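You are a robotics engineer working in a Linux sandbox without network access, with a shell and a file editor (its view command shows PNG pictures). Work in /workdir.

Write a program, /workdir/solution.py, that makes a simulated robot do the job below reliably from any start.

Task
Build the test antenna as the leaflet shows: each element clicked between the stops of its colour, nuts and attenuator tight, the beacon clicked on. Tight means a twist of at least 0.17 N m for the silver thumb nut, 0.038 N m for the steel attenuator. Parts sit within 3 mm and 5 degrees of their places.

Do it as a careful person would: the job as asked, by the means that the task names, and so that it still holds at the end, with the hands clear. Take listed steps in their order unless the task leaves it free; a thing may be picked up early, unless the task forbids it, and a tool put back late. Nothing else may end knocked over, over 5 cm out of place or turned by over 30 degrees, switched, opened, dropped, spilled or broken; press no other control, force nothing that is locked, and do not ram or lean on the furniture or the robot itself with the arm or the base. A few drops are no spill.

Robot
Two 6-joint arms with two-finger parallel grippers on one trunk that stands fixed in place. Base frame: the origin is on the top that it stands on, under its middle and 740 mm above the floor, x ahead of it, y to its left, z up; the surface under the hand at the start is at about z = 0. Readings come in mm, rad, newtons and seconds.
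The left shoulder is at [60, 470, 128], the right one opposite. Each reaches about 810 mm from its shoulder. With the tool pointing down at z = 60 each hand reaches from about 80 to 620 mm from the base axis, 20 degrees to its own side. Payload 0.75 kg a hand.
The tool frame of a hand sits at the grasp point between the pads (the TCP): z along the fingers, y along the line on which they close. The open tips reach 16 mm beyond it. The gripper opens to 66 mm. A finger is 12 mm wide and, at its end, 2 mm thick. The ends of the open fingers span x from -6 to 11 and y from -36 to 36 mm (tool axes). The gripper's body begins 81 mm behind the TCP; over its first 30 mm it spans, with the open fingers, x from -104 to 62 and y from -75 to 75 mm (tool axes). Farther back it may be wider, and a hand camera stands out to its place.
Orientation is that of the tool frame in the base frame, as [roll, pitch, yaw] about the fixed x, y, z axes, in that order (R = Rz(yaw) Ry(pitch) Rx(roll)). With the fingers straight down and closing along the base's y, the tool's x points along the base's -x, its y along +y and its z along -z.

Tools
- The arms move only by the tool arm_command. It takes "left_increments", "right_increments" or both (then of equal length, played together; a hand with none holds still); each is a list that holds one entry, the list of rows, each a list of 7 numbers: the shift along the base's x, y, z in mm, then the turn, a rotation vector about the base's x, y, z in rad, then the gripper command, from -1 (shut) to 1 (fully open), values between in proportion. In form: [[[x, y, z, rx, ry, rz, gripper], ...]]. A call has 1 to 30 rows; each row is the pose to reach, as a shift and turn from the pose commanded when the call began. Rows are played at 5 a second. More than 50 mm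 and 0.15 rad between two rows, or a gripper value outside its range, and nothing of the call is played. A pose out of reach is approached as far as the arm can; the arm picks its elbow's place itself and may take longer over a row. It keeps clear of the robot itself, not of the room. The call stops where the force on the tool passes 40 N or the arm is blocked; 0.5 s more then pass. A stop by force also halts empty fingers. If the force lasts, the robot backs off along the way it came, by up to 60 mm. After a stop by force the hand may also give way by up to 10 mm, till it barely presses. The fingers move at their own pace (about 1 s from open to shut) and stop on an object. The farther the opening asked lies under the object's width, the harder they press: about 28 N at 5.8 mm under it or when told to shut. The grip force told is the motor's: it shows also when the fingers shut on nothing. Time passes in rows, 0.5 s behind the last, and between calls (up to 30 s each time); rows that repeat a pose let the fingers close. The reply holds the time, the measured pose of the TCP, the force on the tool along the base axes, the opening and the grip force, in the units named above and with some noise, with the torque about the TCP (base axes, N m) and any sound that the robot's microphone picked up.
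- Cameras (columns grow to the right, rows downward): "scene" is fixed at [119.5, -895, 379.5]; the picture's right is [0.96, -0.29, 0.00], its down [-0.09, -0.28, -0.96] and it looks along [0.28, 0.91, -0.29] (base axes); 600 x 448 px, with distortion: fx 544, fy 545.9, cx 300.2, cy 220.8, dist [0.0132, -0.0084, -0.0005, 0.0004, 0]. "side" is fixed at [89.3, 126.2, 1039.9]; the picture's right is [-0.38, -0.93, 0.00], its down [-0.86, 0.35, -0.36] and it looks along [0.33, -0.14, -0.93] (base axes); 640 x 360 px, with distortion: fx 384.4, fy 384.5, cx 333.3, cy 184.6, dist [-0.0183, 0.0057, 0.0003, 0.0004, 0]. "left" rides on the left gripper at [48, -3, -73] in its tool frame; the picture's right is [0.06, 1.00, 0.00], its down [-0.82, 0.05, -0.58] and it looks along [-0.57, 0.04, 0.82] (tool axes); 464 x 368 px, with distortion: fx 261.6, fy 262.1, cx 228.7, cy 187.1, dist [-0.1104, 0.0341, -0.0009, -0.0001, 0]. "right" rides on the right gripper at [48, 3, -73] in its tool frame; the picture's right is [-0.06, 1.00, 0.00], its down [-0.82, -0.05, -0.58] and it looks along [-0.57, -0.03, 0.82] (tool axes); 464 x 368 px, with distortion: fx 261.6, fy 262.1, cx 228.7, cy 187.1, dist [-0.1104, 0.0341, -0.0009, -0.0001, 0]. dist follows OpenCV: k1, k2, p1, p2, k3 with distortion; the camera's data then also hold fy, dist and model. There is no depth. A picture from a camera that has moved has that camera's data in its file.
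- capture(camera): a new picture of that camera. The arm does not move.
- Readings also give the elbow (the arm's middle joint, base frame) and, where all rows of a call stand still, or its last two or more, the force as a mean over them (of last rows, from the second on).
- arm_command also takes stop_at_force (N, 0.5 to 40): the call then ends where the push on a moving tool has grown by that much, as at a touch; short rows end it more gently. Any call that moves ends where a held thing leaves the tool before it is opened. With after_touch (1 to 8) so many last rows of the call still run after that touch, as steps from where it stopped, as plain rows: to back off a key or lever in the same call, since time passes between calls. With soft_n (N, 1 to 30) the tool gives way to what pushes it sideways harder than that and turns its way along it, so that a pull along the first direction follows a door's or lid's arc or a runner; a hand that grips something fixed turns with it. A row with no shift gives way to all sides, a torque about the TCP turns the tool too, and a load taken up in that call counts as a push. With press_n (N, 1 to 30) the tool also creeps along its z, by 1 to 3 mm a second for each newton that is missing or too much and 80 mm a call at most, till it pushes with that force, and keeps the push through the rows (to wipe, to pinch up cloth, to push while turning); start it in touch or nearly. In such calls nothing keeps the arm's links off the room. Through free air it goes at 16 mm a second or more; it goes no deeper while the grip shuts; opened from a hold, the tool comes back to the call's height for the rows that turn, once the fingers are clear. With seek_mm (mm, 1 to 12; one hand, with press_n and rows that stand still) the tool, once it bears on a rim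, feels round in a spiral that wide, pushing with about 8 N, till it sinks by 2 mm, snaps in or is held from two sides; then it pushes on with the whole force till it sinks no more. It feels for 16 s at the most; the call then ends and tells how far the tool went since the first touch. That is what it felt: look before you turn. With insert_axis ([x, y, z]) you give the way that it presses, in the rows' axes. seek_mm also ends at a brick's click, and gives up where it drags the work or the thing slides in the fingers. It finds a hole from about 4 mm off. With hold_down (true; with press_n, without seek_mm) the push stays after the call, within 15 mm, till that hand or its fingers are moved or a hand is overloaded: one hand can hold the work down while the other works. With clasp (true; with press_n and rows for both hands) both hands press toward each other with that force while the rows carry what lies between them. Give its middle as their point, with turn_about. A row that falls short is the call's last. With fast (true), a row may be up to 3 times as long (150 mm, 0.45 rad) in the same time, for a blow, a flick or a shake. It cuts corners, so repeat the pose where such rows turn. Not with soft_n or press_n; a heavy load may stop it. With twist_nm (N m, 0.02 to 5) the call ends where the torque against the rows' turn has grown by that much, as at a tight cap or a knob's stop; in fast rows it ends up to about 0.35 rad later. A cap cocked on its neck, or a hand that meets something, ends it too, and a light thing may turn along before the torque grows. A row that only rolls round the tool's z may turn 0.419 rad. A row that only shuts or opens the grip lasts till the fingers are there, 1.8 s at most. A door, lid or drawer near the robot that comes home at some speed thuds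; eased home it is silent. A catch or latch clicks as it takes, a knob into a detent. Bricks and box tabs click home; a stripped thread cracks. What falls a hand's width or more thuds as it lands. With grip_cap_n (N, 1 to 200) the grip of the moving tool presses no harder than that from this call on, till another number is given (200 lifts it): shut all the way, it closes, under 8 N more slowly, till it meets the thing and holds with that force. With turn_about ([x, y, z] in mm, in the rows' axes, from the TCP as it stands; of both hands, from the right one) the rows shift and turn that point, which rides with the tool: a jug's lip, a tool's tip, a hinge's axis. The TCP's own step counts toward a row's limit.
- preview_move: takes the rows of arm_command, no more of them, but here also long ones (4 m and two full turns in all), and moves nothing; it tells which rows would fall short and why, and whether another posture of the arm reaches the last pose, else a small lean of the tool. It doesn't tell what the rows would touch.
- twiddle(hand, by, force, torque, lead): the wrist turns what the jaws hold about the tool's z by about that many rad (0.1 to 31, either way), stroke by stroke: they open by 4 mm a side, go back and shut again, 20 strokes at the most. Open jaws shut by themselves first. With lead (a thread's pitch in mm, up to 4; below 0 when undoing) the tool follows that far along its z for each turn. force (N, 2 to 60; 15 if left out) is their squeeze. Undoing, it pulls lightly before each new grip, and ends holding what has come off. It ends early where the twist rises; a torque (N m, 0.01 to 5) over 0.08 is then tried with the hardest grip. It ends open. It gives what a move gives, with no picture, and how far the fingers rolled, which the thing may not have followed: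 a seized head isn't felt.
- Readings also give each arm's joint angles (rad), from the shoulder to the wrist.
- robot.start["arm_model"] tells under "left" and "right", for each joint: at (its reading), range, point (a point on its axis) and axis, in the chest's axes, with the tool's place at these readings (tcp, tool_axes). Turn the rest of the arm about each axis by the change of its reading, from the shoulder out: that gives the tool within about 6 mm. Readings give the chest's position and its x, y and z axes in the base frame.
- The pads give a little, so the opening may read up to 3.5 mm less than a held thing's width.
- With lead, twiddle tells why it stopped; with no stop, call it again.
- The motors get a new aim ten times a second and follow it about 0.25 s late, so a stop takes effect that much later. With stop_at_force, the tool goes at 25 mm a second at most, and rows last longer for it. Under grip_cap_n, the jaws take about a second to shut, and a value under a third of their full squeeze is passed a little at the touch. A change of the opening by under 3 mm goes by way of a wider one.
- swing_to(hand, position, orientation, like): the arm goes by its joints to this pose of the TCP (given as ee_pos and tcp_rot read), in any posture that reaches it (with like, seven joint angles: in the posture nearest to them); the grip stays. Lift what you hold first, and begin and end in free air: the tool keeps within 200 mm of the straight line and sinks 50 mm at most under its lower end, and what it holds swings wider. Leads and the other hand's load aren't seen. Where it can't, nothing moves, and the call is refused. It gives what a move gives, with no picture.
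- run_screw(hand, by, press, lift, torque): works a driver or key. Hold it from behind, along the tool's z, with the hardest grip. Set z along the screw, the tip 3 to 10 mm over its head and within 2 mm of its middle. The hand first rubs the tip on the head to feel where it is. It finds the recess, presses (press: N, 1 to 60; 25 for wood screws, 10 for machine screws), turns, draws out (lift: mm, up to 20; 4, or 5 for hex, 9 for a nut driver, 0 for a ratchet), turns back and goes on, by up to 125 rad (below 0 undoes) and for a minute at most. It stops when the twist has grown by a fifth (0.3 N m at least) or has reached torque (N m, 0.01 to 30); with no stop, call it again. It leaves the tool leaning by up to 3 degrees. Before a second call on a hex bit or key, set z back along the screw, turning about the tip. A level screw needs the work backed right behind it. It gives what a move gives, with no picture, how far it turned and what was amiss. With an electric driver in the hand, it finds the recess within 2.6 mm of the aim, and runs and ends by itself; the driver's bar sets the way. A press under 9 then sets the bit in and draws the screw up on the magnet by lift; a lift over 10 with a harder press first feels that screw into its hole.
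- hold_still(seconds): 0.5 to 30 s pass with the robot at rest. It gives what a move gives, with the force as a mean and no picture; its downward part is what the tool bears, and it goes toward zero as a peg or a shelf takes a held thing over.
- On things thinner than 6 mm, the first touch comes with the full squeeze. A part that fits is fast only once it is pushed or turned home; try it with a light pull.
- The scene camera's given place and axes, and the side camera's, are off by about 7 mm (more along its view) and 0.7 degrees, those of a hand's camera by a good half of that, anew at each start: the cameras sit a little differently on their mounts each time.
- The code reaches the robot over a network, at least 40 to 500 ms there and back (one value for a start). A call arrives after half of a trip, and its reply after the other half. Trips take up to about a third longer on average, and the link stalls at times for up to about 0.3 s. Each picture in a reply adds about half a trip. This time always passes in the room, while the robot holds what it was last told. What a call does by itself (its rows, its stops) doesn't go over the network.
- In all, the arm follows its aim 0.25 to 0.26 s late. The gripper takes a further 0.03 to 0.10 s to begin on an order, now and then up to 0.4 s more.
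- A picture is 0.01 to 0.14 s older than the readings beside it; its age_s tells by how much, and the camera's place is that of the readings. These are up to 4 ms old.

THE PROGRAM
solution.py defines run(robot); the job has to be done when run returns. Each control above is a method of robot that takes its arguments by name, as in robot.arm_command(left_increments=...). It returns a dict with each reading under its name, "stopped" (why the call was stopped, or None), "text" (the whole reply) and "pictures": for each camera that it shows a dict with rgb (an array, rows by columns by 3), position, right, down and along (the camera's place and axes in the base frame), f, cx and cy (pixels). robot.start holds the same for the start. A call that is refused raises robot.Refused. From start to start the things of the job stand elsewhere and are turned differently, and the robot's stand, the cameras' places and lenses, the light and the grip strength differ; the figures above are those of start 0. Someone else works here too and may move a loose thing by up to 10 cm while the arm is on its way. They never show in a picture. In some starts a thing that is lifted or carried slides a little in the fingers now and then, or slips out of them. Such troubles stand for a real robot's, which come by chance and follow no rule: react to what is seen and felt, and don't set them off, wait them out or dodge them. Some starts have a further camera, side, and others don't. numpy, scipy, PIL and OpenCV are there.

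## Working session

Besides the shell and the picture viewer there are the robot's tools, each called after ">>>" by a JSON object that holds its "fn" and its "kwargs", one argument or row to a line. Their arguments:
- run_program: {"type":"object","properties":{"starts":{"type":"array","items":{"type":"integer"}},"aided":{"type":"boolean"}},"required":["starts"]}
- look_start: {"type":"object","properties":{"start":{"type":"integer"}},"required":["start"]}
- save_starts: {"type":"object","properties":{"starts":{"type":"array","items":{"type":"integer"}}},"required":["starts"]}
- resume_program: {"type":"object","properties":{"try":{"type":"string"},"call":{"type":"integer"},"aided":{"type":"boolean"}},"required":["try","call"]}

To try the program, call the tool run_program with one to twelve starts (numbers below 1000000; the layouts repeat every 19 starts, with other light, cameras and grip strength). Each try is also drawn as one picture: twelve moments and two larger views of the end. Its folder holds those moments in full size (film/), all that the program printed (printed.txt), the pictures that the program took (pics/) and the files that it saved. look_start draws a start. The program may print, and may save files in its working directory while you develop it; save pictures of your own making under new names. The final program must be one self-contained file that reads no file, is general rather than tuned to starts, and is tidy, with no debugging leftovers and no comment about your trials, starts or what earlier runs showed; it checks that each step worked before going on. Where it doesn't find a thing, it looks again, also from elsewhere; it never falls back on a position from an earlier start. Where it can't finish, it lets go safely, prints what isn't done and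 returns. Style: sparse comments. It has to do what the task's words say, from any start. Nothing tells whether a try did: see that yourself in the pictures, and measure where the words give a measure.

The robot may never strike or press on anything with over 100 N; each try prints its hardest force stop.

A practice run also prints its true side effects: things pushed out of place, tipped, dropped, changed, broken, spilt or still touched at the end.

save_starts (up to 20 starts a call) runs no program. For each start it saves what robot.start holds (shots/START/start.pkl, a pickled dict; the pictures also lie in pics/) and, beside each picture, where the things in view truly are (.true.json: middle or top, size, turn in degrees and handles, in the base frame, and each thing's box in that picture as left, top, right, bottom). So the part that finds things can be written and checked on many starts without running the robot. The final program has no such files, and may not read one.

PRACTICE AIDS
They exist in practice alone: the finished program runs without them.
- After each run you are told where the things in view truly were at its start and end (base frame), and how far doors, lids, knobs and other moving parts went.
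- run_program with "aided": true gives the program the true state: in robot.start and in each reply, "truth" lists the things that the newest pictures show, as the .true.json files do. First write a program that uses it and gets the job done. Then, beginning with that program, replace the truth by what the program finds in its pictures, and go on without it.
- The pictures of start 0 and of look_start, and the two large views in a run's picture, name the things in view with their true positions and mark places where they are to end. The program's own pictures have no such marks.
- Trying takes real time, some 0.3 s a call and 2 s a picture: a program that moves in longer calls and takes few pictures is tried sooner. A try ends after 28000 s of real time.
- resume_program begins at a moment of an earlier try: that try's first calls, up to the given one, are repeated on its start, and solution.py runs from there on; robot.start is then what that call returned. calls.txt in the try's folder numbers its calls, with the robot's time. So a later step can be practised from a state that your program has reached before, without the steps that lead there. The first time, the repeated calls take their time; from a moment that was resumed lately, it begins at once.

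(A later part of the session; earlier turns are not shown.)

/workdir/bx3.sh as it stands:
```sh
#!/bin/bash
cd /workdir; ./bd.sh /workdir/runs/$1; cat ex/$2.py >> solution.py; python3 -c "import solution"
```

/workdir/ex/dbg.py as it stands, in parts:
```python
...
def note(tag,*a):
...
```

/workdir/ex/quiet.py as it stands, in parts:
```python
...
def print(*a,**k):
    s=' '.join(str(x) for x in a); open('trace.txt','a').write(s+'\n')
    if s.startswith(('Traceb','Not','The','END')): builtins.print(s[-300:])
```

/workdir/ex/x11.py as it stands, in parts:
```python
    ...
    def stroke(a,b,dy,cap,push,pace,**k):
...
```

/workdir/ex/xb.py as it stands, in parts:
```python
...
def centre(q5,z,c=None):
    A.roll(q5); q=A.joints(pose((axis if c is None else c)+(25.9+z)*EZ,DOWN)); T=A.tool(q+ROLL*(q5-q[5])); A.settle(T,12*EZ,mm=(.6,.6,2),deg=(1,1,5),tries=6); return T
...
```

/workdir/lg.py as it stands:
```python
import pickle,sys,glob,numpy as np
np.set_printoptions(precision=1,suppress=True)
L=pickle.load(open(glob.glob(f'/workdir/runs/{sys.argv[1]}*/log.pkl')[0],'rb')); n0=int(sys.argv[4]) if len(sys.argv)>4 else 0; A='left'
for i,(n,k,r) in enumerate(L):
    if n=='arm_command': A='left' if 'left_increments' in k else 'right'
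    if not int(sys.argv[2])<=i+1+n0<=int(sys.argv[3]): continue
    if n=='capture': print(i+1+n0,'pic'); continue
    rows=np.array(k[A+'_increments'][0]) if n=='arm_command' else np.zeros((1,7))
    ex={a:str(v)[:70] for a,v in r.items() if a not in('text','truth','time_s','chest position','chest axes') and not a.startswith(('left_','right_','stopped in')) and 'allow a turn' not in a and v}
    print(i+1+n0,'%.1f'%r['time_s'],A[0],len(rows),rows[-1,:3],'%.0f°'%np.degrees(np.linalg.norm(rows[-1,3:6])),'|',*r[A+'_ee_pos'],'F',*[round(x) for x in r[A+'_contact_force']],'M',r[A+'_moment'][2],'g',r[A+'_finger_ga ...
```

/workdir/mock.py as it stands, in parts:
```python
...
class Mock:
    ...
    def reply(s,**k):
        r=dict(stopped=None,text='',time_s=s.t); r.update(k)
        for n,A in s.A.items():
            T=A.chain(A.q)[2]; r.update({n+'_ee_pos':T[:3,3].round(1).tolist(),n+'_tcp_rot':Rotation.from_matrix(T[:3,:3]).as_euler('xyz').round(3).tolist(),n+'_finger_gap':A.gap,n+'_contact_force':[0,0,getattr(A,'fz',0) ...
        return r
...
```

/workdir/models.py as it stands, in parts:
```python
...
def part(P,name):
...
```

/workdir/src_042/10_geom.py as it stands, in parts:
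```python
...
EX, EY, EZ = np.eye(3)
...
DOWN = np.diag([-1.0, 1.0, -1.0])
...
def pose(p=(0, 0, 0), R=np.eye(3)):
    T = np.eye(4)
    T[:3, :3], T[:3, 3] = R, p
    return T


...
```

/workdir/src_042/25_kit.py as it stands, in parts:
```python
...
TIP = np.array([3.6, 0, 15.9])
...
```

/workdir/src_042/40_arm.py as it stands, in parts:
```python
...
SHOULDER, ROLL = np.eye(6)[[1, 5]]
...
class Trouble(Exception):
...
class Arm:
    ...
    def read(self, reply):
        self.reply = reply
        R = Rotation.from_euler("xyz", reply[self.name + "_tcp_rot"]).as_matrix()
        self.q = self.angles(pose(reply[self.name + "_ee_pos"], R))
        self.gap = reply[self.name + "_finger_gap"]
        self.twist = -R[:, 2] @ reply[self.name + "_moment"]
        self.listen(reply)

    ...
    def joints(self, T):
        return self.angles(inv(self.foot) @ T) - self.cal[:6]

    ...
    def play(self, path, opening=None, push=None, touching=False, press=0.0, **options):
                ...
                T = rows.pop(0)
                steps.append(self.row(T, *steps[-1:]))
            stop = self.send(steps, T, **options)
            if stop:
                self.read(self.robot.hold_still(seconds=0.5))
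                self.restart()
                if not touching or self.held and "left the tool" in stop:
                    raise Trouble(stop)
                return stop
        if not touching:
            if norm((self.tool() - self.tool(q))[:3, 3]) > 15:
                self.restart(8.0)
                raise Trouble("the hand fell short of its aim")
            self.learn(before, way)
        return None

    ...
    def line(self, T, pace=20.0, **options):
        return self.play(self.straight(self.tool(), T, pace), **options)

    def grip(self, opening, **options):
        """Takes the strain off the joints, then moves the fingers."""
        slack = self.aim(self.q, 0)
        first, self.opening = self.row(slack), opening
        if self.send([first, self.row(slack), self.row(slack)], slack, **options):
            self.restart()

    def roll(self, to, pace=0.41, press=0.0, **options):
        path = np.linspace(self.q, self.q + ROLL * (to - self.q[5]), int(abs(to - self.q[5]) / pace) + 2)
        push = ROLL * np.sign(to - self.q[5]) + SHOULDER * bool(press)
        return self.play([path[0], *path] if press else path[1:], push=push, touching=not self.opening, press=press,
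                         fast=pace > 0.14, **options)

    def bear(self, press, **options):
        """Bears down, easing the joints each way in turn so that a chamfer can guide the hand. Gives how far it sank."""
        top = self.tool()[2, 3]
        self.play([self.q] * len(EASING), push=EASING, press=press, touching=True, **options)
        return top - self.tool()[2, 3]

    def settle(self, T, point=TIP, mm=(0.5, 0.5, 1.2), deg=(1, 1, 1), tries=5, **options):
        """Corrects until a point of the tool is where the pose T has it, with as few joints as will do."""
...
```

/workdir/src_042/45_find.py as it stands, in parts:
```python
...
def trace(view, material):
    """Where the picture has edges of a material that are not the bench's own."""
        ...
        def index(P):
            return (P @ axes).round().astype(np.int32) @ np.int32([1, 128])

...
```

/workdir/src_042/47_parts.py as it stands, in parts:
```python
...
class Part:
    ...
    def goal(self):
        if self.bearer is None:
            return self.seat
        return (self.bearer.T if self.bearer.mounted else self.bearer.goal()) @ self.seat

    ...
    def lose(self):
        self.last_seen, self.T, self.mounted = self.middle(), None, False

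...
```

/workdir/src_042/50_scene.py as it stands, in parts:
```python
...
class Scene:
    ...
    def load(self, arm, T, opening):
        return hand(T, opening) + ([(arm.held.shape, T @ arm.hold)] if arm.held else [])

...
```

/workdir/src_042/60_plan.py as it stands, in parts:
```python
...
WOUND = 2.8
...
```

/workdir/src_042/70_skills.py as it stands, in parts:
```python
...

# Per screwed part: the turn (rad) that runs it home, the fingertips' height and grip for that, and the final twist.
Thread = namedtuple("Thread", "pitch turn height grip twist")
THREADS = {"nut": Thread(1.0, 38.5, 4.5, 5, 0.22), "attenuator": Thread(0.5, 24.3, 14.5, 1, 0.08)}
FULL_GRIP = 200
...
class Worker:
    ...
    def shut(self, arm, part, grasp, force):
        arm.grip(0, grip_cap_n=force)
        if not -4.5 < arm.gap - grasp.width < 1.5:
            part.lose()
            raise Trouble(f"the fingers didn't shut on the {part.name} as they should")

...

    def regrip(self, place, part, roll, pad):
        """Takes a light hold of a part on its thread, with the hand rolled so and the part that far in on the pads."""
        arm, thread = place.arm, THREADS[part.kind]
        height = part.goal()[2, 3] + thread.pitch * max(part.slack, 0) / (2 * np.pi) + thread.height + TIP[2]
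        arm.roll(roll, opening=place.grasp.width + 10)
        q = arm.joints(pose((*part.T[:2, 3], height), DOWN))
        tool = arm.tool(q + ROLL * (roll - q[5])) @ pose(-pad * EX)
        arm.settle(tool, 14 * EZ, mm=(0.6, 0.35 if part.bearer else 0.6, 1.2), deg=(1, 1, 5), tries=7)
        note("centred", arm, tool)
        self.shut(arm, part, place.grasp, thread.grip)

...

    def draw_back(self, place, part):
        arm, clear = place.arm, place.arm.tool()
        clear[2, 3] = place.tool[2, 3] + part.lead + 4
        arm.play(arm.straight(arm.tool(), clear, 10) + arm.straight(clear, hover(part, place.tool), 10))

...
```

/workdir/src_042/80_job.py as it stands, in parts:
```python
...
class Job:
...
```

```bash
cd /workdir; cat > t.sh <<'E'
#!/bin/bash
cut -c1-130 /workdir/runs/$1*/trace.txt | sed 's/; the commanded pose.*//; s/\.0,/,/g; s/\.0\]/]/g; s/\. / /g; s/\.\]/]/; s/  */ /g'
E
chmod +x t.sh; ./t.sh 044 | head -150
```

```text
594 t0 carry attenuator True right p0 c1.8/1.1 o18 [453 60 18] [368 102 130.]
 597 sight 0.65 0.3,0,0.1 r 0.1,-0.1,-0.0
 599 sight 0.66 -0.1,0.1,-0.1 r 0.1,0.2,-0.0
 604 grip 0.5,0,-0.5 F 4,4,-0 M-0.01 q-2.35 g 12.3 snap
 607 hold 0.90 -0.1,0,-0.6 r 0.1,-0.2,-0.0
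 607 aim 0.88 0.3,0.4,0.2 r 0,-0.1,0.1
 609 over 0.3,-0.4,10.3 F -10,-14,-5 M0.04 q-2.18 g 12.3 snap
 610 lower 3 0.5,0.2,4.9 F 12,17,4 M0.01 q-2.18 g 12.3 
 612 bear 5 0.1,-0.1,1.9 F -10,-14,1 M0.03 q-2.18 g 12.3 
 614 still 0,0.3,14.6 F [ 3 4 -0] M0.03 q-2.18 g 31.1 0.1 
 615 still 0,0.3,14.7 F [3 2 0] M0.01 q-2.18 g 31.1 0.0 
 616 still 0,0.2,14.7 F [2 3 1] M0.01 q-2.18 g 31.1 0.0 
 617 still 0,0.2,14.8 F [2 3 0] M-0.01 q-2.18 g 31.1 0.0 
 618 still 0,0.2,14.9 F [2 3 1] M0.01 q-2.18 g 31.1 0.0 
 619 still 0,0.2,14.9 F [2 3 1] M0.02 q-2.18 g 31.1 0.0 
 620 still 0,0.2,15.0 F [1 3 1] M0.03 q-2.18 g 31.1 0.0 
 621 still 0,0.2,15.0 F [ 1 3 -0] M-0.00 q-2.18 g 31.1 0.1 
 622 still 0.1,0.4,15.0 F [1 2 0] M-0.02 q-2.18 g 31.1 0.1 
 623 still 0.1,0.4,15.1 F [1 2 1] M0.04 q-2.18 g 31.1 0.0 
 624 still 0.1,0.4,15.1 F [ 2 2 -0] M0.02 q-2.18 g 31.1 0.0 
 625 still 0.1,0.4,15.2 F [1 2 1] M0.01 q-2.18 g 31.1 0.1 
 627 centred -0.3,0.3,9.5 F [4 7 4] M0.00 q-0.61 g 19.5 0.1 
 628 down -0.7,-0.1,0.9 F [12 17 3] M-0.01 q-0.61 g 17.2 0.1 
 629 bear -0.6,-0,0.6 F [ 3 5 10] M-0.02 q-0.61 g 17.2 0.0 
stroke 1 13.0 3 0.25
 630 wound 2.7,-0.7,0.9 F [2 1 8] M-0.08 q-2.79 g 17.6 1.9 
 631 rolled 4.8,-7.3,0.5 F [ -5 -12 10] M0.21 q-0.95 g 14.2 4.7 
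 632 rolled -1.8,-0.2,0.6 F [-2 5 5] M-0.00 q0.93 g 13.6 2.6 
 633 rolled -0.2,1.4,0.7 F [2 3 6] M0.07 q2.79 g 13.1 1.0 
stroke 1 13.0 3 0.25
 635 wound -0.3,0.1,0.7 F [ 3 5 13] M-0.07 q-2.79 g 17.3 0.8 
 636 rolled 1.8,-2.8,0.8 F [ -5 -10 6] M0.05 q-0.94 g 13.9 4.5 
 637 rolled 0.1,0.4,0.7 F [-8 -9 0] M0.00 q0.93 g 12.8 1.4 
 638 rolled 0.1,1.7,0.8 F [4 5 8] M0.04 q2.79 g 12.8 1.5 
stroke 1 13.0 3 0.25
 640 wound -1.4,0.6,0.8 F [ 2 2 12] M-0.10 q-2.79 g 17.5 1.0 
 STOP 641 stopped in row 10 (right hand): the held thing left the tool
 642 rolled 0.1,0.2,1.3 F [6 6 5] M0.01 q-1.54 g 13.3 1.8 
 643 rolled -0.2,1.4,0.8 F [ -9 -13 0] M0.06 q-0.95 g 13.4 2.4 
 644 rolled 5.5,0.9,0.9 F [12 12 16] M0.07 q0.92 g 13.7 3.4 
 645 rolled 0.7,1.6,1.1 F [-3 -0 9] M-0.05 q2.79 g 14.0 3.6 
stroke -1 13.0 3 0.25
 646 wound 0.1,2.1,0.7 F [ 6 9 17] M-0.05 q2.80 g 16.4 0.0 
 647 rolled -3.6,1.5,0.7 F [-14 -17 3] M-0.06 q0.93 g 14.4 2.5 
 648 rolled 0.3,0,1.2 F [-4 -9 3] M0.01 q-0.94 g 13.7 3.7 
 649 rolled 0.8,0.2,0.9 F [ 4 8 14] M-0.13 q-2.79 g 14.2 5.0 
stroke -1 13.0 3 0.25
 651 wound 2.1,0.2,0.6 F [ 4 3 12] M0.13 q2.78 g 18.0 4.0 
 652 rolled -0.7,1.1,0.8 F [-7 -9 6] M-0.06 q0.93 g 13.7 2.8 
 STOP 653 stopped in row 6 (right hand): the held thing left the tool
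 654 rolled -2.1,-0.3,1.8 F [-6 -8 -5] M0.04 q0.42 g 13.2 2.1 
 655 rolled 0.7,-2.3,1.0 F [-2 -6 6] M-0.08 q-0.92 g 12.9 1.5 
 656 rolled 0.2,0.5,0.9 F [ 3 8 15] M-0.11 q-2.79 g 13.7 3.9 
stroke 1 13.0 2 0.41
 657 wound -1,1.3,0.8 F [ 2 4 13] M-0.08 q-2.79 g 16.9 0.2 
 HEARD 658 pop
 658 rolled 5.1,-4.2,1.5 F [ -8 -19 2] M0.07 q-0.95 g 12.9 1.1 pop
 659 rolled -0.8,0.6,0.9 F [-11 -12 0] M-0.01 q0.93 g 13.4 1.9 snap
 660 rolled 0.9,4.9,1.0 F [10 16 17] M0.06 q2.78 g 13.3 1.5 
stroke 1 13.0 2 0.41
 662 wound 3.1,4.8,1.0 F [-3 -3 4] M-0.05 q-2.80 g 19.3 5.3 
 HEARD 663 pop
 663 rolled 12.1,-5.3,2.5 F [ -4 -15 8] M0.13 q-0.95 g 13.8 2.2 pop
 664 rolled 15.8,-8.8,-0.5 F [-3 -9 5] M0.04 q0.92 g 12.5 0.1 
 665 rolled 16.9,-9.6,-9.5 F [-0 0 1] M-0.00 q2.80 g 13.4 0.0 
Trouble: pop
 670 sight 0.20 -0.2,0.3,-2.3 r -0,-0,0.6
Trouble: the white element is no longer where it was
 675 in place 0.23 [361 103 94] T5
 691 found white 0.59 [406 57 29] T104
691 t1211 carry white False left p55 c13.7/2.9 o20 [414 84 21] [278 170 37.]
 694 sight 0.51 -3.2,-6,0.3 r -1.1,0.4,2.2
 696 sight 0.44 -0.7,-1,0.0 r -2.7,1.2,2.0
Trouble: the white element is no longer where it was
 713 found white 0.59 [406 57 29] T104
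713 t1304 carry white False right p110 c6.3/0.8 o20 [406 59 27] [143 -16 10.]
 715 sight 0.67 -0.1,-0.2,0.4 r 0.4,-0.6,0.5
 717 sight 0.70 0.1,-0.1,0.5 r -0.1,-0.3,-0.2
 721 grip -1.1,0.9,1.4 F 5,5,0 M-0.05 q-0.25 g 22.7 popsnappop
 725 hold 0.26 -2.3,0.3,-1.3 r 1.1,-14.4,-1.2
Trouble: the white element doesn't sit right in the fingers
 728 hold 0.32 -2,0.3,-1.6 r 1.2,-14.4,-1.4
Trouble: the white element doesn't sit right in the fingers
 742 found white 0.57 [ 179 -126 19] T109
742 t1408 carry white False right p55 c4.6/2.7 o18 [ 152 -128 9] [258 -5 37.]
 744 sight 0.51 2.9,1,-0.5 r -0.9,4.1,-0.1
 746 sight 0.40 -1.1,0,0.3 r 0.3,1.1,1.2
Trouble: the white element is no longer where it was
 759 found white 0.54 [ 178 -126 19] T112
759 t1494 carry white False right p110 c1.9/0.8 o18 [ 177 -126 17] [ 181 -138 10.]
 761 sight 0.61 -0.1,0.4,0.2 r 0.3,3.1,1.1
 763 sight 0.58 -0.2,0.1,0.1 r -0,1.3,-0.3
 770 grip 0.1,1,0.4 F 2,4,0 M0.01 q-2.21 g 22.0 popsnappop
 773 hold 0.89 -2.7,0.6,-0.7 r 0,-7.7,-1.2
 775 down 0.8,0.5,0.4 F 1,-1,10 M-0.07 q-1.98 g 22.0 popsnappop
 778 sight 0.56 -1,1.7,0.5 r 1.5,0.8,0.5
778 t1532 carry white False right p55 c2.7/1.7 o18 [ 155 -124 11] [175 -98 29.]
 780 sight 0.42 4,-1.4,-0.2 r -1.7,0.7,0.6
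Trouble: the white element is no longer where it was
 792 found white 0.51 [ 183 -137 16] T102
792 t1598 carry white False right p55 c3.7/2.7 o18 [ 157 -126 9] [ 269 -189 37.]
 795 sight 0.44 5.6,-2.1,0.3 r -1.4,-2.6,-1.5
Trouble: the white element is no longer where it was
 808 found white 0.53 [ 183 -138 17] T108
808 t1677 carry white False right p55 c4.8/2.7 o18 [ 158 -126 7] [255 -86 37.]
 811 sight 0.44 5.6,-2.4,1.1 r 0.9,3.8,-0.0
Trouble: the white element is no longer where it was
 825 found white 0.57 [ 184 -137 18] T108
825 t1762 carry white False right p55 c4.3/2.7 o18 [ 158 -126 8] [ 281 -189 37.]
 828 sight 0.42 3.9,-1.5,0.7 r 1.1,2.6,-1.1
Trouble: the white element is no longer where it was
 844 found white 0.52 [ 183 -137 20] T114
844 t1851 carry white False right p110 c1.9/1.2 o18 [ 182 -136 18] [ 325 -267 18.]
 847 sight 0.58 -0.1,0.2,0.4 r -0.4,-2,0.9
 849 sight 0.58 0.3,0.2,0.2 r 1,0.8,0.0
 851 grip -0.8,-0.2,0.8 F 0,-1,-0 M0.04 q1.57 g 22.0 popsnappop
 855 hold 0.71 -0.3,0.3,0.9 r -0.8,-1.2,-0.1
 857 down 2.1,0.8,3.4 F -4,-0,14 M0.01 q-2.14 g 21.9 popsnappop
 860 sight 0.18 -1.3,0.3,-0.1 r 0.3,0.1,0.3
Trouble: the white element is no longer where it was
 874 found white 0.61 [ 331 -267 29] T116
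874 t1960 carry white False right p125 c2.2/1.5 o18 [ 332 -267 27] [ 276 -250 18.]
 877 sight 0.65 0.7,0.2,0.0 r 0.5,0.2,-1.1
 879 sight 0.56 0.7,0.2,0.0 r 1,4.5,0.4
 881 grip 0.2,-1.2,1.1 F 5,1,1 M-0.01 q0.50 g 21.8 popsnappop
 884 hold 0.65 -2.9,0.1,1.3 r -0,-23.3,-1.1
 886 down -0.1,-0.5,-0.8 F 1,-0,6 M-0.03 q-1.80 g 21.8 popsnappop
 889 sight 0.58 -0.4,-0.5,0.4 r 1.4,-0.1,0.1
889 t2007 carry white False right p55 c2.6/1.7 o18 [ 266 -224 19] [ 279 -220 37.]
 891 sight 0.41 1.2,-3.6,-0.0 r -0.9,2.2,-0.5
Trouble: the white element is no longer where it was
 904 found white 0.56 [ 277 -253 24] T105
904 t2069 carry white False right p55 c3.6/2.7 o18 [ 267 -227 16] [ 285 -212 37.]
 907 sight 0.51 1.8,-5.1,-0.0 r 0.2,0.1,-1.1
 909 sight 0.37 0.1,-0.3,0.3 r 0.8,0.1,1.7
Trouble: the white element is no longer where it was
 922 found white 0.54 [ 277 -253 24] T108
922 t2138 carry white False right p55 c4.6/2.7 o18 [ 268 -227 14] [267 -47 37.]
 925 sight 0.51 2.7,-8.3,0.5 r 4.9,2,1.0
 927 sight 0.40 0.6,0.3,-0.3 r 0.7,0.3,-0.0
Trouble: the white element is no longer where it was
 940 found white 0.55 [ 277 -254 26] T111
940 t2224 carry white False right p110 c2.1/1.4 o18 [ 276 -253 25] [ 275 -246 18.]
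 942 sight 0.64 0.2,1,0.2 r 3.9,-0.8,0.7
 944 sight 0.60 0.3,0,0.0 r 1.1,-0.4,-0.6
 947 grip -0.5,-0.3,-0.0 F 2,1,-0 M-0.01 q-1.58 g 21.6 popsnappop
 950 hold 0.74 -3.7,-0.3,0.7 r 0.3,-9.1,0.3
 952 down 0.7,0.3,-0.7 F 1,-1,8 M0.03 q-1.93 g 21.6 popsnappop
 955 sight 0.60 -0.1,0.5,0.5 r 0.8,-0.1,0.1
955 t2264 carry white False right p55 c2.6/1.7 o18 [ 262 -221 19] [ 273 -164 37.]
```

```bash
cd /workdir && python3 lg.py 043 811 816 594; python3 lg.py 043 843 847 594; python3 lg.py 043 868 872 594; python3 lg.py 043 900 904 594; echo; python3 lg.py 042_start234 777 780;  python3 lg.py 042_start235 862 866; python3 lg.py 042_start239 834 838; python3 - <<'E'
import pickle
L=pickle.load(open('/workdir/runs/043_start230/log.pkl','rb'))
for i in (813,814,845): print(L[i-595][1]); print(L[i-595][2]['text'][:1500] if i==814 else '')
E
```

```text
811 1333.6 r 1 [0.5 0.3 1.2] 0° | 363.5 -7.3 154.2 F -6 -9 -5 M 0.04 g 23.2 0.0 
812 1334.4 r 1 [ -0.5  -0.4 -11.2] 2° | 363.1 -7.6 152.4 F -1 0 2 M -0.02 g 23.2 0.0 
813 1335.2 r 1 [ 0.1 -0.  -1.6] 0° | 362.5 -8.1 148.9 F 2 3 4 M 0.0 g 23.2 0.1 
814 1340.6 r 3 [-0.2 -0.7  9.4] 1° | 363.3 -8.6 147.1 F 2 3 1 M 0.0 g 13.1 3.3 ['heardpop']
815 1343.2 r 10 [  1.1  -0.1 -18.4] 2° | 363.3 -8.6 146.7 F -8 -14 0 M -0.02 g 12.6 32.4 
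816 1344.7 r 3 [-0.2 -0.3 16.3] 2° | 363.1 -9.0 145.3 F 2 2 -1 M 0.0 g 30.7 0.1 
843 1382.0 r 1 [-0.  -0.   0.9] 0° | 363.5 -8.4 148.5 F -11 -16 -4 M 0.03 g 24.0 0.0 
844 1382.8 r 1 [0.1 0.1 1.4] 0° | 363.4 -8.5 150.5 F -10 -15 -4 M 0.0 g 24.0 0.1 
845 1385.4 r 3 [-0.5 -1.4 10.4] 1° | 363.3 -8.7 147.8 F -4 -7 -6 M 0.01 g 13.4 3.2 ['heardpop']
846 1388.0 r 10 [  0.2   0.3 -20.3] 2° | 363.3 -8.7 147.5 F -7 -10 2 M 0.04 g 12.6 33.1 
847 1389.4 r 3 [-0.3 -0.4 17.3] 2° | 363.5 -8.8 148.7 F 2 4 0 M 0.0 g 30.4 0.0 
868 1414.0 r 1 [ 0.9 -0.7 -2. ] 0° | 363.5 -7.1 149.2 F 6 7 4 M 0.03 g 23.8 0.0 
869 1414.8 r 1 [-0.5 -1.5 11.8] 1° | 363.1 -7.8 150.2 F -3 -4 -5 M -0.02 g 23.8 0.1 
870 1417.4 r 3 [-0.6  1.5 -7.6] 1° | 363.6 -7.9 147.9 F 4 7 2 M 0.04 g 13.7 0.8 
871 1420.0 r 10 [  0.8   0.4 -20.5] 2° | 363.3 -8.0 147.3 F -4 -6 7 M -0.01 g 12.6 33.5 ['heardpop']
872 1421.6 r 3 [-0.5 -0.4 17.6] 2° | 363.0 -8.5 143.3 F 9 12 4 M 0.03 g 30.7 0.0 
900 1459.4 r 1 [ 0.6  1.1 -9.6] 1° | 363.6 -7.4 155.1 F -1 0 2 M -0.01 g 23.6 0.0 
901 1460.2 r 1 [-0.4 -0.6 -4.3] 1° | 363.7 -7.9 151.1 F -2 -1 1 M -0.03 g 23.6 0.1 
902 1462.7 r 3 [-1.   0.5 13.2] 2° | 363.2 -7.3 153.7 F 2 4 2 M 0.0 g 13.6 3.2 
903 1465.4 r 10 [ -0.2   1.1 -15.5] 2° | 363.1 -7.3 153.6 F -7 -11 2 M -0.06 g 12.2 32.6 
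904 1467.0 r 5 [-0.1  0.  -0.1] 9° | 363.3 -7.2 153.5 F 7 11 17 M 0.02 g 12.2 32.8 

777 1557.4 l 1 [ 0.6 -0.9  1.7] 0° | 363.8 30.7 147.7 F 6 -11 3 M 0.0 g 23.7 0.0 
778 1558.5 l 1 [-0.3  0.4  1.5] 0° | 363.6 31.0 147.3 F 10 -15 2 M 0.02 g 23.7 0.0 
779 1561.2 l 3 [ 0.8 -1.7 -9.1] 1° | 363.1 32.1 147.2 F -4 7 1 M -0.04 g 13.4 2.3 ['heardpop']
780 1562.8 l 3 [-0.5  1.1 -0.2] 0° | 362.9 31.8 147.3 F 6 -9 3 M -0.03 g 30.3 0.0 
862 1580.7 l 1 [ 1.1 -0.5  5. ] 0° | 361.5 38.0 153.3 F 3 -4 1 M -0.03 g 23.2 0.0 
863 1581.7 l 1 [ 0.9 -0.6  0. ] 0° | 362.0 37.7 153.7 F -6 8 -4 M -0.02 g 23.2 0.1 
864 1583.6 l 3 [-0.4  1.3 -1. ] 0° | 362.4 37.3 154.3 F -2 1 0 M -0.02 g 13.4 1.7 
865 1586.4 l 10 [  0.6  -0.7 -14.7] 2° | 362.2 37.3 153.8 F -1 2 6 M -0.01 g 12.3 32.2 ['heardpop']
866 1587.9 l 3 [-0.4  0.4 14.9] 2° | 362.4 37.7 155.1 F 0 -2 0 M 0.02 g 30.6 0.1 
834 1603.9 l 6 [ 2.2 -0.6 -7. ] 119° | 365.8 43.3 143.5 F -3 5 -4 M -0.01 g 23.7 0.0 
835 1604.8 l 1 [ 0.9 -1.2  6. ] 1° | 366.9 41.8 150.0 F -5 7 -4 M -0.01 g 23.7 0.0 
836 1607.4 l 3 [-0.5  0.3 -0.1] 0° | 367.0 42.1 151.1 F -4 6 0 M 0.0 g 13.4 3.2 ['heardpop']
837 1610.2 l 10 [  0.3   0.1 -14.4] 2° | 367.2 41.7 150.7 F 5 -8 16 M 0.0 g 12.3 32.9 
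838 1611.7 l 3 [ 0.  -0.1 15.1] 2° | 367.8 41.3 152.4 F 4 -7 3 M 0.03 g 29.9 0.1 
{'right_increments': [[[0.14314112048595007, -0.014367170843923027, -1.6356320302032543, -0.0029160093168109913, 0.0011944174223573612, -0.00012056812767671604, -0.2848484848484848]]]}

{'right_increments': [[[-0.2140113480026571, -0.744595680773692, 9.443838769402674, 0.02027981293151801, -0.008936411729254377, -0.0015023947658053011, -0.2848484848484848], [-0.2140113480026571, -0.744595680773692, 9.443838769402674, 0.02027981293151801, -0.008936411729254377, -0.0015023947658053011, -1.0], [-0.2140113480026571, -0.744595680773692, 9.443838769402674, 0.02027981293151801, -0.008936411729254377, -0.0015023947658053011, -1.0]]], 'grip_cap_n': 1}
time_s: 1340.6
left_ee_pos: [351.7, 392.4, 229.3]
left_tcp_rot: [3.128, -0.007, 2.787]
left_contact_force: [-0.2, -0.1, 0.4]
left_mean force: [0.07, -0.26, 0.15]
left_moment: [0.0, 0.0, 0.0]
left_finger_gap: 65.8
left_grasp_force: 0.0
left_joint angles: [0.269, -0.187, 0.0, 1.775, -0.014, 1.56, -0.086]
left_elbow: [64.4, 466.9, 434.2]
right_ee_pos: [363.3, -8.6, 147.1]
right_tcp_rot: [-3.138, 0.035, -1.046]
right_contact_force: [2.4, 3.3, 0.6]
right_mean force: [2.74, 3.49, -0.45]
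right_moment: [0.05, -0.03, 0.0]
right_finger_gap: 13.1
right_grasp_force: 3.3
right_joint angles: [0.979, 0.773, 0.0, 0.646, 0.03, 1.705, -1.114]
right_elbow: [201.8, -260.9, 301.5]
right joints allow a turn about the tool's z of: [4.014, -1.92]
chest position: [0.3, 0.0, 128.0]
chest axes: [[1.0, 0.0, 0.0], [0.0, 1.0, 0.0], [0.0, 0.0, 1.0]]
heard: pop
{'right_increments': [[[-0.4586610010989034, -1.3561582008747406, 10.415154993798325, 0.014047136996969328, -0.010969205475443207, 0.0017913841492320124, -0.2848484848484848], [-0.4586610010989034, -1.3561582008747406, 10.415154993798325, 0.014047136996969328, -0.010969205475443207, 0.0017913841492320124, -1.0], [-0.4586610010989034, -1.3561582008747406, 10.415154993798325, 0.014047136996969328, -0.010969205475443207, 0.0017913841492320124, -1.0]]], 'grip_cap_n': 1}
```

```bash
cd /workdir && cat ed.py; python3 - <<'E'
from ed import *
f='src/70_skills.py'
s=open(f).read()
a=s.index('    def regrip(');b=s.index('    def draw_back(')
new='''    def centre(self, place, part, roll, pad):
        """Sets the open fingers round a part on its thread, with the hand rolled so and the part that far in on the pads."""
        arm, thread = place.arm, THREADS[part.kind]
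        height = part.goal()[2, 3] + thread.pitch * max(part.slack, 0) / (2 * np.pi) + thread.height + TIP[2]
        q = arm.joints(pose((*part.T[:2, 3], height), DOWN))
        if arm.tool()[2, 3] < height - 6:
            arm.line(arm.tool(q + ROLL * (arm.q - q)), pace=5)
        arm.roll(roll, opening=place.grasp.width + 10)
        tool = arm.tool(q + ROLL * (roll - q[5])) @ pose(-pad * EX)
        arm.settle(tool, 14 * EZ, mm=(0.6, 0.35, 2.5) if part.bearer else (0.6, 0.6, 1.2), deg=(1, 1, 5), tries=7)
        note("centred", arm, tool)
        if not part.bearer:
            self.shut(arm, part, place.grasp, 5)

    def turn(self, arm, part, by, pace, press, **options):
        start = arm.q[5]
        stop = "pop" not in arm.heard and arm.roll(start - arm.side * by, pace, press, touching=True, **options)
        part.slack -= arm.side * (start - arm.q[5])
        note("turn %.1f %s" % (part.slack, bool(stop)), arm, pose((*part.T[:2, 3], part.goal()[2, 3] + 16), DOWN))
        if "pop" in arm.heard:
            raise Trouble("an element came loose")
        return stop

    def run_down(self, place, part):
        """One light stroke. Tells whether something stopped it."""
        arm = place.arm
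        self.centre(place, part, arm.side * WOUND, 0)
        pace, press, opening = (0.25, 1, place.grasp.width - 0.5) if part.bearer else (0.41, 0, 0)
        stop = self.turn(arm, part, min(2 * WOUND, part.slack - 1), pace, press, opening=opening, twist_nm=0.11)
        arm.grip(place.grasp.width + 10)
        return bool(stop) and "left the tool" not in stop

    def tighten(self, place, part, roll):
        """One hard stroke in small steps, until two readings in a row, or a very high one, show the twist."""
        arm, twist, proof = place.arm, THREADS[part.kind].twist, 0
        self.centre(place, part, roll + 0.5 * arm.side, 1.2)
        if not part.bearer:
            arm.bear(4, grip_cap_n=FULL_GRIP)
        while proof < 1.8 * twist and (proof or arm.side * (roll - arm.q[5]) < 0.7):
            if self.turn(arm, part, 0.15, 0.055, 4, opening=0):
                raise Trouble(f"the fingers lost the {part.name}")
            proof = proof + arm.twist if arm.twist > twist else 0
        arm.grip(place.grasp.width + 10)
        return proof > 0

    def screw_home(self, place, part):
        """The dipole's clip lets go along the boom, so the fingers grip hard only across the boom."""
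        arm = place.arm
        across = arm.joints(pose(part.T[:3, 3], DOWN))[5] % np.pi - np.pi / 2
        for _ in range(30):
            if (part.slack < 1.5 or self.run_down(place, part)) and self.tighten(place, part, across):
                return arm.roll(arm.joints(place.tool)[5], opening=place.opening)
        part.lose()
        raise Trouble(f"the {part.name} doesn't get tight")

'''
s=s[:a]+new+s[b:]
s=s.replace('"pitch turn height grip twist"','"pitch turn height twist"').replace('Thread(1.0, 38.5, 4.5, 5, 0.22)','Thread(1.0, 38.5, 4.5, 0.22)').replace('Thread(0.5, 24.3, 14.5, 1, 0.08)','Thread(0.5, 24.0, 16.5, 0.08)').replace("the fingertips' height and grip for that","the fingertips' height for that")
open(f,'w').write(s)
f='src/40_arm.py'
s=open(f).read()
s=s.replace('''push=push, touching=not self.opening, press=press,
                         fast=pace > 0.14, **options)''','''push=push, press=press, fast=pace > 0.14, **options)''')
s=s.replace('''                return stop
        if not touching:''','''                return stop
            if touching and "pop" in str(self.reply.get("heard")):
                break
        if not touching:''')
open(f,'w').write(s)
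E
cat > ex/x15.py <<'E'
PATIENCE=30; LIMIT=1000
SCRIPT=[1,1,1]+[-1,-1,1,1]*4
TIGHT=[1]*6
_sh=Worker.screw_home
def seek(self,part): raise RuntimeError('lost')
Job.seek=seek
def screw_home(self,place,part):
    arm=place.arm
    while SCRIPT:
        d=SCRIPT.pop(0)
        self.centre(place, part, d*arm.side * WOUND, 0)
        self.turn(arm, part, d*2*WOUND, .25, 1, opening=13.1, twist_nm=0.11)
        arm.grip(23.6)
    if len(TIGHT)==6: _sh(self,place,part)
    across = arm.joints(pose(part.T[:3, 3], DOWN))[5] % np.pi - np.pi / 2
    while TIGHT:
        TIGHT.pop(); print(self.tighten(place,part,across))
    arm.roll(arm.joints(place.tool)[5], opening=place.opening)
Worker.screw_home=screw_home
E
./bx3.sh 042_start230/ck594.pkl x15
```

```text
def sub(f,a,b):
    f='/workdir/src/'+f if '/' not in f and f[0].isdigit() else f
    s=open(f).read(); assert s.count(a)==1,(f,s.count(a),a); open(f,'w').write(s.replace(a,b))
def cut(f,a,b,new):
    f='/workdir/src/'+f if '/' not in f and f[0].isdigit() else f
    s=open(f).read(); assert s.count(a)==1,(f,s.count(a),a); i=s.index(a); j=s.index(b,i) if b else len(s); open(f,'w').write(s[:i]+new+s[j:])
```

>>> {"fn": "resume_program", "kwargs": {
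  "try": "042_start230",
  "call": 594
}}

```text
start 230: the program ran to its end; ended at 1257 s after 160 calls; force stops 0; side effects: none; picture: runs/045_start230/film.png
truly, at the start (base frame, mm): aluminium boom middle [273.0, -110.0, 24.0], turned -90.0 degrees; black post middle [168.0, 3.0, 23.0], turned 12.0 degrees; cream bush middle [113.0, -44.0, 6.0], turned -111.0 degrees; black post middle [382.0, -352.0, 31.0], turned 122.0 degrees; cream bush middle [131.0, -154.0, 6.0], turned -127.0 degrees; silver thumb nut middle [306.0, 114.0, 15.0], turned -136.0 degrees; silver thumb nut middle [295.0, -346.0, 15.0], turned -90.0 degrees; black reflector middle [434.0, -460.0, 24.0], turned 66.0 degrees; white dipole middle [196.0, 234.0, 20.0], turned -22.0 degrees; brown director middle [499.0, -278.0, 20.0], turned -82.0 degrees; red director middle [529.0, 154.0, 16.0], turned 10.0 degrees; orange director middle [500.0, -397.0, 16.0], turned -176.0 degrees; yellow director middle [194.0, 143.0, 16.0], turned 7.0 degrees; green director middle [236.0, -424.0, 24.0], turned 1.0 degrees; blue director middle [359.0, 253.0, 24.0], turned -115.0 degrees; purple director middle [240.0, 126.0, 24.0], turned 34.0 degrees
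truly, at the end (base frame, mm): aluminium boom middle [365.0, -110.0, 89.0], turned -90.0 degrees; black post middle [364.0, 66.0, 45.0], turned 52.0 degrees; cream bush middle [364.0, 65.0, 74.0], turned -82.0 degrees; black post middle [365.0, -286.0, 45.0], turned 138.0 degrees; cream bush middle [365.0, -285.0, 74.0], turned -172.0 degrees; silver thumb nut middle [365.0, 66.0, 102.0], turned -10.0 degrees; silver thumb nut middle [365.0, -286.0, 102.0], turned -113.0 degrees; black reflector middle [365.0, 28.0, 102.0], turned 90.0 degrees; white dipole middle [365.0, -8.0, 107.0], turned -91.0 degrees; brown director middle [365.0, -46.0, 102.0], turned -90.0 degrees; red director middle [365.0, -80.0, 102.0], turned -90.0 degrees; orange director middle [365.0, -114.0, 102.0], turned -91.0 degrees; yellow director middle [365.0, -148.0, 102.0], turned -90.0 degrees; green director middle [365.0, -182.0, 102.0], turned -89.0 degrees; blue director middle [365.0, -216.0, 102.0], turned 92.0 degrees; purple director middle [365.0, -250.0, 102.0], turned -92.0 degrees
Not done: white element, attenuator, beacon
END real 443 calls 754 t1257 cpu 28
```

```bash
cd /workdir; ./t.sh 045 | sed 's/ F [-0-9,]*//' | grep -v "sight\|confirm" | head -150
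```

```text
594 t0 carry attenuator True right p0 c1.8/1.1 o18 [453 60 18] [368 102 130.]
 602 grip -0.7,0.2,0.3 M0.01 q-2.34 g 12.4 snap
 605 hold 0.86 0.1,-0.1,-0.1 r -0.1,-0.4,-0.0
 605 aim 0.87 0.3,0.6,0.2 r -0,-0.1,0.1
 608 over -0.3,-0.3,9.6 M-0.05 q-2.18 g 12.4 snap
 609 lower 3 0.8,-1.6,4.9 M-0.02 q-2.18 g 12.4 
 HEARD 610 pop
 611 bear 5 -0.5,-0.3,1.4 M0.03 q-2.19 g 12.4 pop
 614 centred -0.4,0.2,-2.2 M-0.00 q-2.79 g 23.6 pop
 614 turn 24.0 False -0.4,0.2,16.1 M-0.00 q-2.79 g 23.6 pop
Trouble: an element came loose
 621 grip 0.5,0.3,3.1 M0.02 q-2.18 g 20.8 pop
 622 lower -0 0,0,2.5 M-0.02 q-2.18 g 20.8 
 623 bear 4 0.1,0.1,-1.2 M-0.02 q-2.18 g 20.8 snap
 632 centred -0.2,-0.1,0.4 M0.02 q-2.80 g 23.6 
 STOP 633 stopped in row 4 (right hand): the held thing left the tool
 634 turn 23.7 True 0.7,-0.2,15.5 M-0.00 q-2.49 g 13.6 
 637 centred 0.1,-0.3,-0.1 M-0.06 q-2.80 g 23.6 
 639 turn 18.1 False 0.4,-0,10.7 M-0.05 q2.79 g 13.2 
 642 centred 0.5,0.2,-0.9 M-0.01 q2.80 g 23.2 
 STOP 643 stopped in row 9 (right hand): the held thing left the tool
 644 turn 19.4 True 0.2,-0.1,7.6 M-0.01 q1.49 g 25.9 
 653 centred -0.3,1,0.9 M-0.03 q2.80 g 23.6 
 655 turn 25.0 False 0.3,0.1,13.8 M0.04 q-2.79 g 13.4 
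 665 centred -0.4,-0.6,1.6 M0.04 q-2.80 g 23.5 
 HEARD 666 pop
 STOP 666 stopped in row 11 (right hand): the held thing left the tool
 667 turn 23.4 True -0.3,0.6,11.3 M-0.00 q-1.19 g 13.4 pop
Trouble: an element came loose
 675 grip -0.6,-0.1,1.0 M-0.02 q-2.17 g 20.8 pop
 676 lower 1 0,-0,1.2 M-0.02 q-2.17 g 20.8 
 677 bear 4 0.1,0.3,-0.3 M-0.00 q-2.17 g 20.8 snap
 689 centred 0.5,0.1,-1.1 M0.04 q-2.80 g 23.8 
 691 turn 17.8 False 0,-0.1,9.4 M-0.06 q2.79 g 13.5 
 695 centred 0.3,-0.3,1.5 M-0.03 q2.80 g 23.5 
 HEARD 696 pop
 696 turn 22.7 False -0.3,-0.1,12.1 M-0.00 q-2.08 g 21.9 pop
Trouble: an element came loose
 706 grip -0.6,-0.5,2.8 M0.00 q-2.18 g 20.7 pop
 707 lower 0 0.2,0.4,1.1 M0.02 q-2.18 g 20.7 
 708 bear 4 0.2,0.5,0.1 M0.04 q-2.18 g 20.7 snap
 724 centred -0.2,-0,-1.1 M-0.03 q2.80 g 23.6 
 726 turn 28.3 False -0.6,-0.1,13.0 M-0.03 q-2.79 g 13.4 
 731 centred -0,0.3,2.2 M-0.04 q-2.80 g 23.3 
 STOP 732 stopped in row 3 (right hand): the held thing left the tool
 733 turn 28.2 True -0.4,-0.1,15.5 M-0.02 q-2.72 g 13.4 
 740 centred -0.2,0.2,-1.4 M-0.01 q-2.80 g 23.4 
 742 turn 22.6 False 0.5,0.7,9.9 M0.02 q2.80 g 13.9 
 751 centred 0.3,0.3,1.5 M-0.00 q2.80 g 23.5 
 STOP 752 stopped in row 8 (right hand): the held thing left the tool
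 HEARD 753 pop
 753 turn 23.5 True 0,0.8,17.5 M-0.00 q1.85 g 13.6 pop
Trouble: an element came loose
Trouble: no free way for the hand
Trouble: no free way for the hand
Trouble: no free way for the hand
Trouble: no free way for the hand
Trouble: no free way for the hand
Trouble: no free way for the hand
Trouble: no free way for the hand
Trouble: no free way for the hand
Trouble: no free way for the hand
Trouble: no free way for the hand
Trouble: no free way for the hand
Trouble: no free way for the hand
Trouble: no free way for the hand
Trouble: no free way for the hand
Trouble: no free way for the hand
Trouble: no free way for the hand
Trouble: no free way for the hand
Trouble: no free way for the hand
Trouble: no free way for the hand
Trouble: no free way for the hand
Trouble: no free way for the hand
Trouble: no free way for the hand
Trouble: no free way for the hand
Trouble: no free way for the hand
Trouble: no free way for the hand
Trouble: no free way for the hand
Trouble: no free way for the hand
Not done: white element, attenuator, beacon
END real 443 calls 754 t1257 cpu 28
```

```bash
cd /workdir && python3 lg.py 045 632 646 594; python3 lg.py 045 695 699 594;  python3 lg.py 045 751 756 594; python3 - <<'E'
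import pickle
L=pickle.load(open('/workdir/runs/045_start230/log.pkl','rb'))
for i in (643,696): print([l for l in L[i-595][2]['text'].split('\n') if not l.startswith(('left','chest'))])
E
```

```text
632 1064.5 r 2 [-1.4 -0.9 11.7] 36° | 363.5 -8.6 155.1 F 4 8 3 M -0.02 g 23.6 0.1 
633 1066.2 r 22 [  0.9   1.  -15.1] 279° | 364.5 -8.6 151.9 F 0 -1 1 M -0.04 g 13.7 2.2 ['stoppedstopped in row 4 (right hand): the held thing left the tool; the comma']
634 1067.5 r 1 [0. 0. 0.] 0° | 364.5 -8.6 151.9 F 1 1 2 M 0.0 g 13.6 2.7 
635 1068.9 r 3 [0. 0. 3.] 0° | 364.4 -8.7 161.3 F -9 -13 -6 M 0.02 g 23.6 0.1 
636 1069.7 r 1 [-0.3 -0.4  9.3] 18° | 364.6 -9.3 163.4 F -4 -8 -4 M 0.01 g 23.6 0.0 
637 1070.5 r 1 [-0.8  1.  -8.8] 1° | 363.9 -8.7 154.6 F 1 1 1 M 0.06 g 23.6 0.1 
638 1077.7 r 22 [  1.2   0.2 -12.9] 279° | 364.6 -8.5 146.5 F 1 1 6 M 0.03 g 13.3 3.0 
639 1078.8 r 3 [-0.  -0.  -0.1] 42° | 364.3 -8.2 147.1 F -9 -13 0 M 0.05 g 13.2 2.4 
640 1080.3 r 3 [ 0.  -0.1  7.4] 1° | 364.4 -8.3 148.0 F 0 0 0 M 0.05 g 23.2 0.1 
641 1081.4 r 2 [-1.6 -1.2 18.3] 3° | 364.4 -8.0 152.1 F 11 16 4 M -0.01 g 23.2 0.1 
642 1082.3 r 1 [  1.    0.9 -11.9] 1° | 364.2 -8.2 153.3 F 6 10 2 M 0.01 g 23.2 0.1 
643 1085.5 r 22 [  0.3   0.6 -13.7] 279° | 363.9 -8.1 143.2 F 2 2 1 M 0.02 g 22.7 0.0 ['stoppedstopped in row 9 (right hand): the held thing left the tool; the comma']
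644 1086.6 r 1 [0. 0. 0.] 0° | 364.0 -8.4 144.0 F -7 -12 -5 M 0.01 g 25.9 2.2 
645 1088.0 r 3 [0. 0. 3.] 0° | 363.8 -8.5 148.4 F -8 -11 -5 M 0.03 g 23.6 0.1 
646 1089.4 r 4 [-0.4 -0.3  4.1] 75° | 363.2 -7.7 149.7 F 5 8 4 M -0.02 g 23.6 0.2 
695 1155.0 r 1 [1.4 2.6 7.2] 1° | 364.5 -8.8 155.7 F -5 -7 -4 M 0.03 g 23.5 0.0 
696 1160.7 r 22 [  0.5   0.2 -15.9] 279° | 364.0 -8.4 148.5 F -7 -10 -4 M 0.0 g 21.9 1.6 ['heardpop']
697 1161.9 r 2 [-0.4  0.1  6.5] 0° | 364.1 -8.6 157.9 F 2 3 3 M 0.0 g 23.2 1.7 
698 1163.3 r 2 [-25.5  -0.8   7.3] 7° | 340.4 -8.7 145.9 F 10 16 3 M -0.05 g 34.1 0.0 
699 pic
751 1230.3 r 1 [ 0.3  0.2 -9.1] 1° | 364.9 -7.9 156.1 F -4 -5 -3 M 0.0 g 23.5 0.1 
752 1232.4 r 22 [  0.1   2.  -17.4] 279° | 364.5 -7.2 146.2 F 3 5 4 M 0.02 g 14.4 1.9 ['stoppedstopped in row 8 (right hand): the held thing left the tool; the comma']
753 1233.5 r 1 [0. 0. 0.] 0° | 364.7 -7.3 153.9 F -6 -8 -3 M 0.0 g 13.6 1.8 ['heardpop']
754 1256.6 r 13 [  -7.1 -376.7   68.2] 71° | 359.3 -380.4 223.2 F 8 3 3 M -0.03 g 65.5 0.0 
['time_s: 1085.5', 'right_ee_pos: [363.9, -8.1, 143.2]', 'right_tcp_rot: [-3.135, -0.03, 2.641]', 'right_contact_force: [2.3, 1.5, 0.6]', 'right_moment: [-0.07, 0.05, 0.02]', 'right_finger_gap: 22.7', 'right_grasp_force: 0.0', 'right_joint angles: [0.977, 0.817, 0.0, 0.576, 0.03, 1.759, 1.484]', 'right_elbow: [204.6, -255.2, 288.9]', "right joints allow a turn about the tool's z of: [1.571, -4.538]", 'stopped in row 9 (right hand): the held thing left the tool; the commanded pose is now the measured one']
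['time_s: 1160.7', 'right_ee_pos: [364.0, -8.4, 148.5]', 'right_tcp_rot: [-3.14, 0.038, -0.082]', 'right_contact_force: [-6.8, -9.5, -3.8]', 'right_moment: [0.21, -0.09, 0.0]', 'right_finger_gap: 21.9', 'right_grasp_force: 1.6', 'right_joint angles: [0.976, 0.843, 0.0, 0.51, 0.035, 1.806, -2.077]', 'right_elbow: [207.6, -251.1, 283.5]', "right joints allow a turn about the tool's z of: [5.061, -0.873]", 'heard: pop']
```

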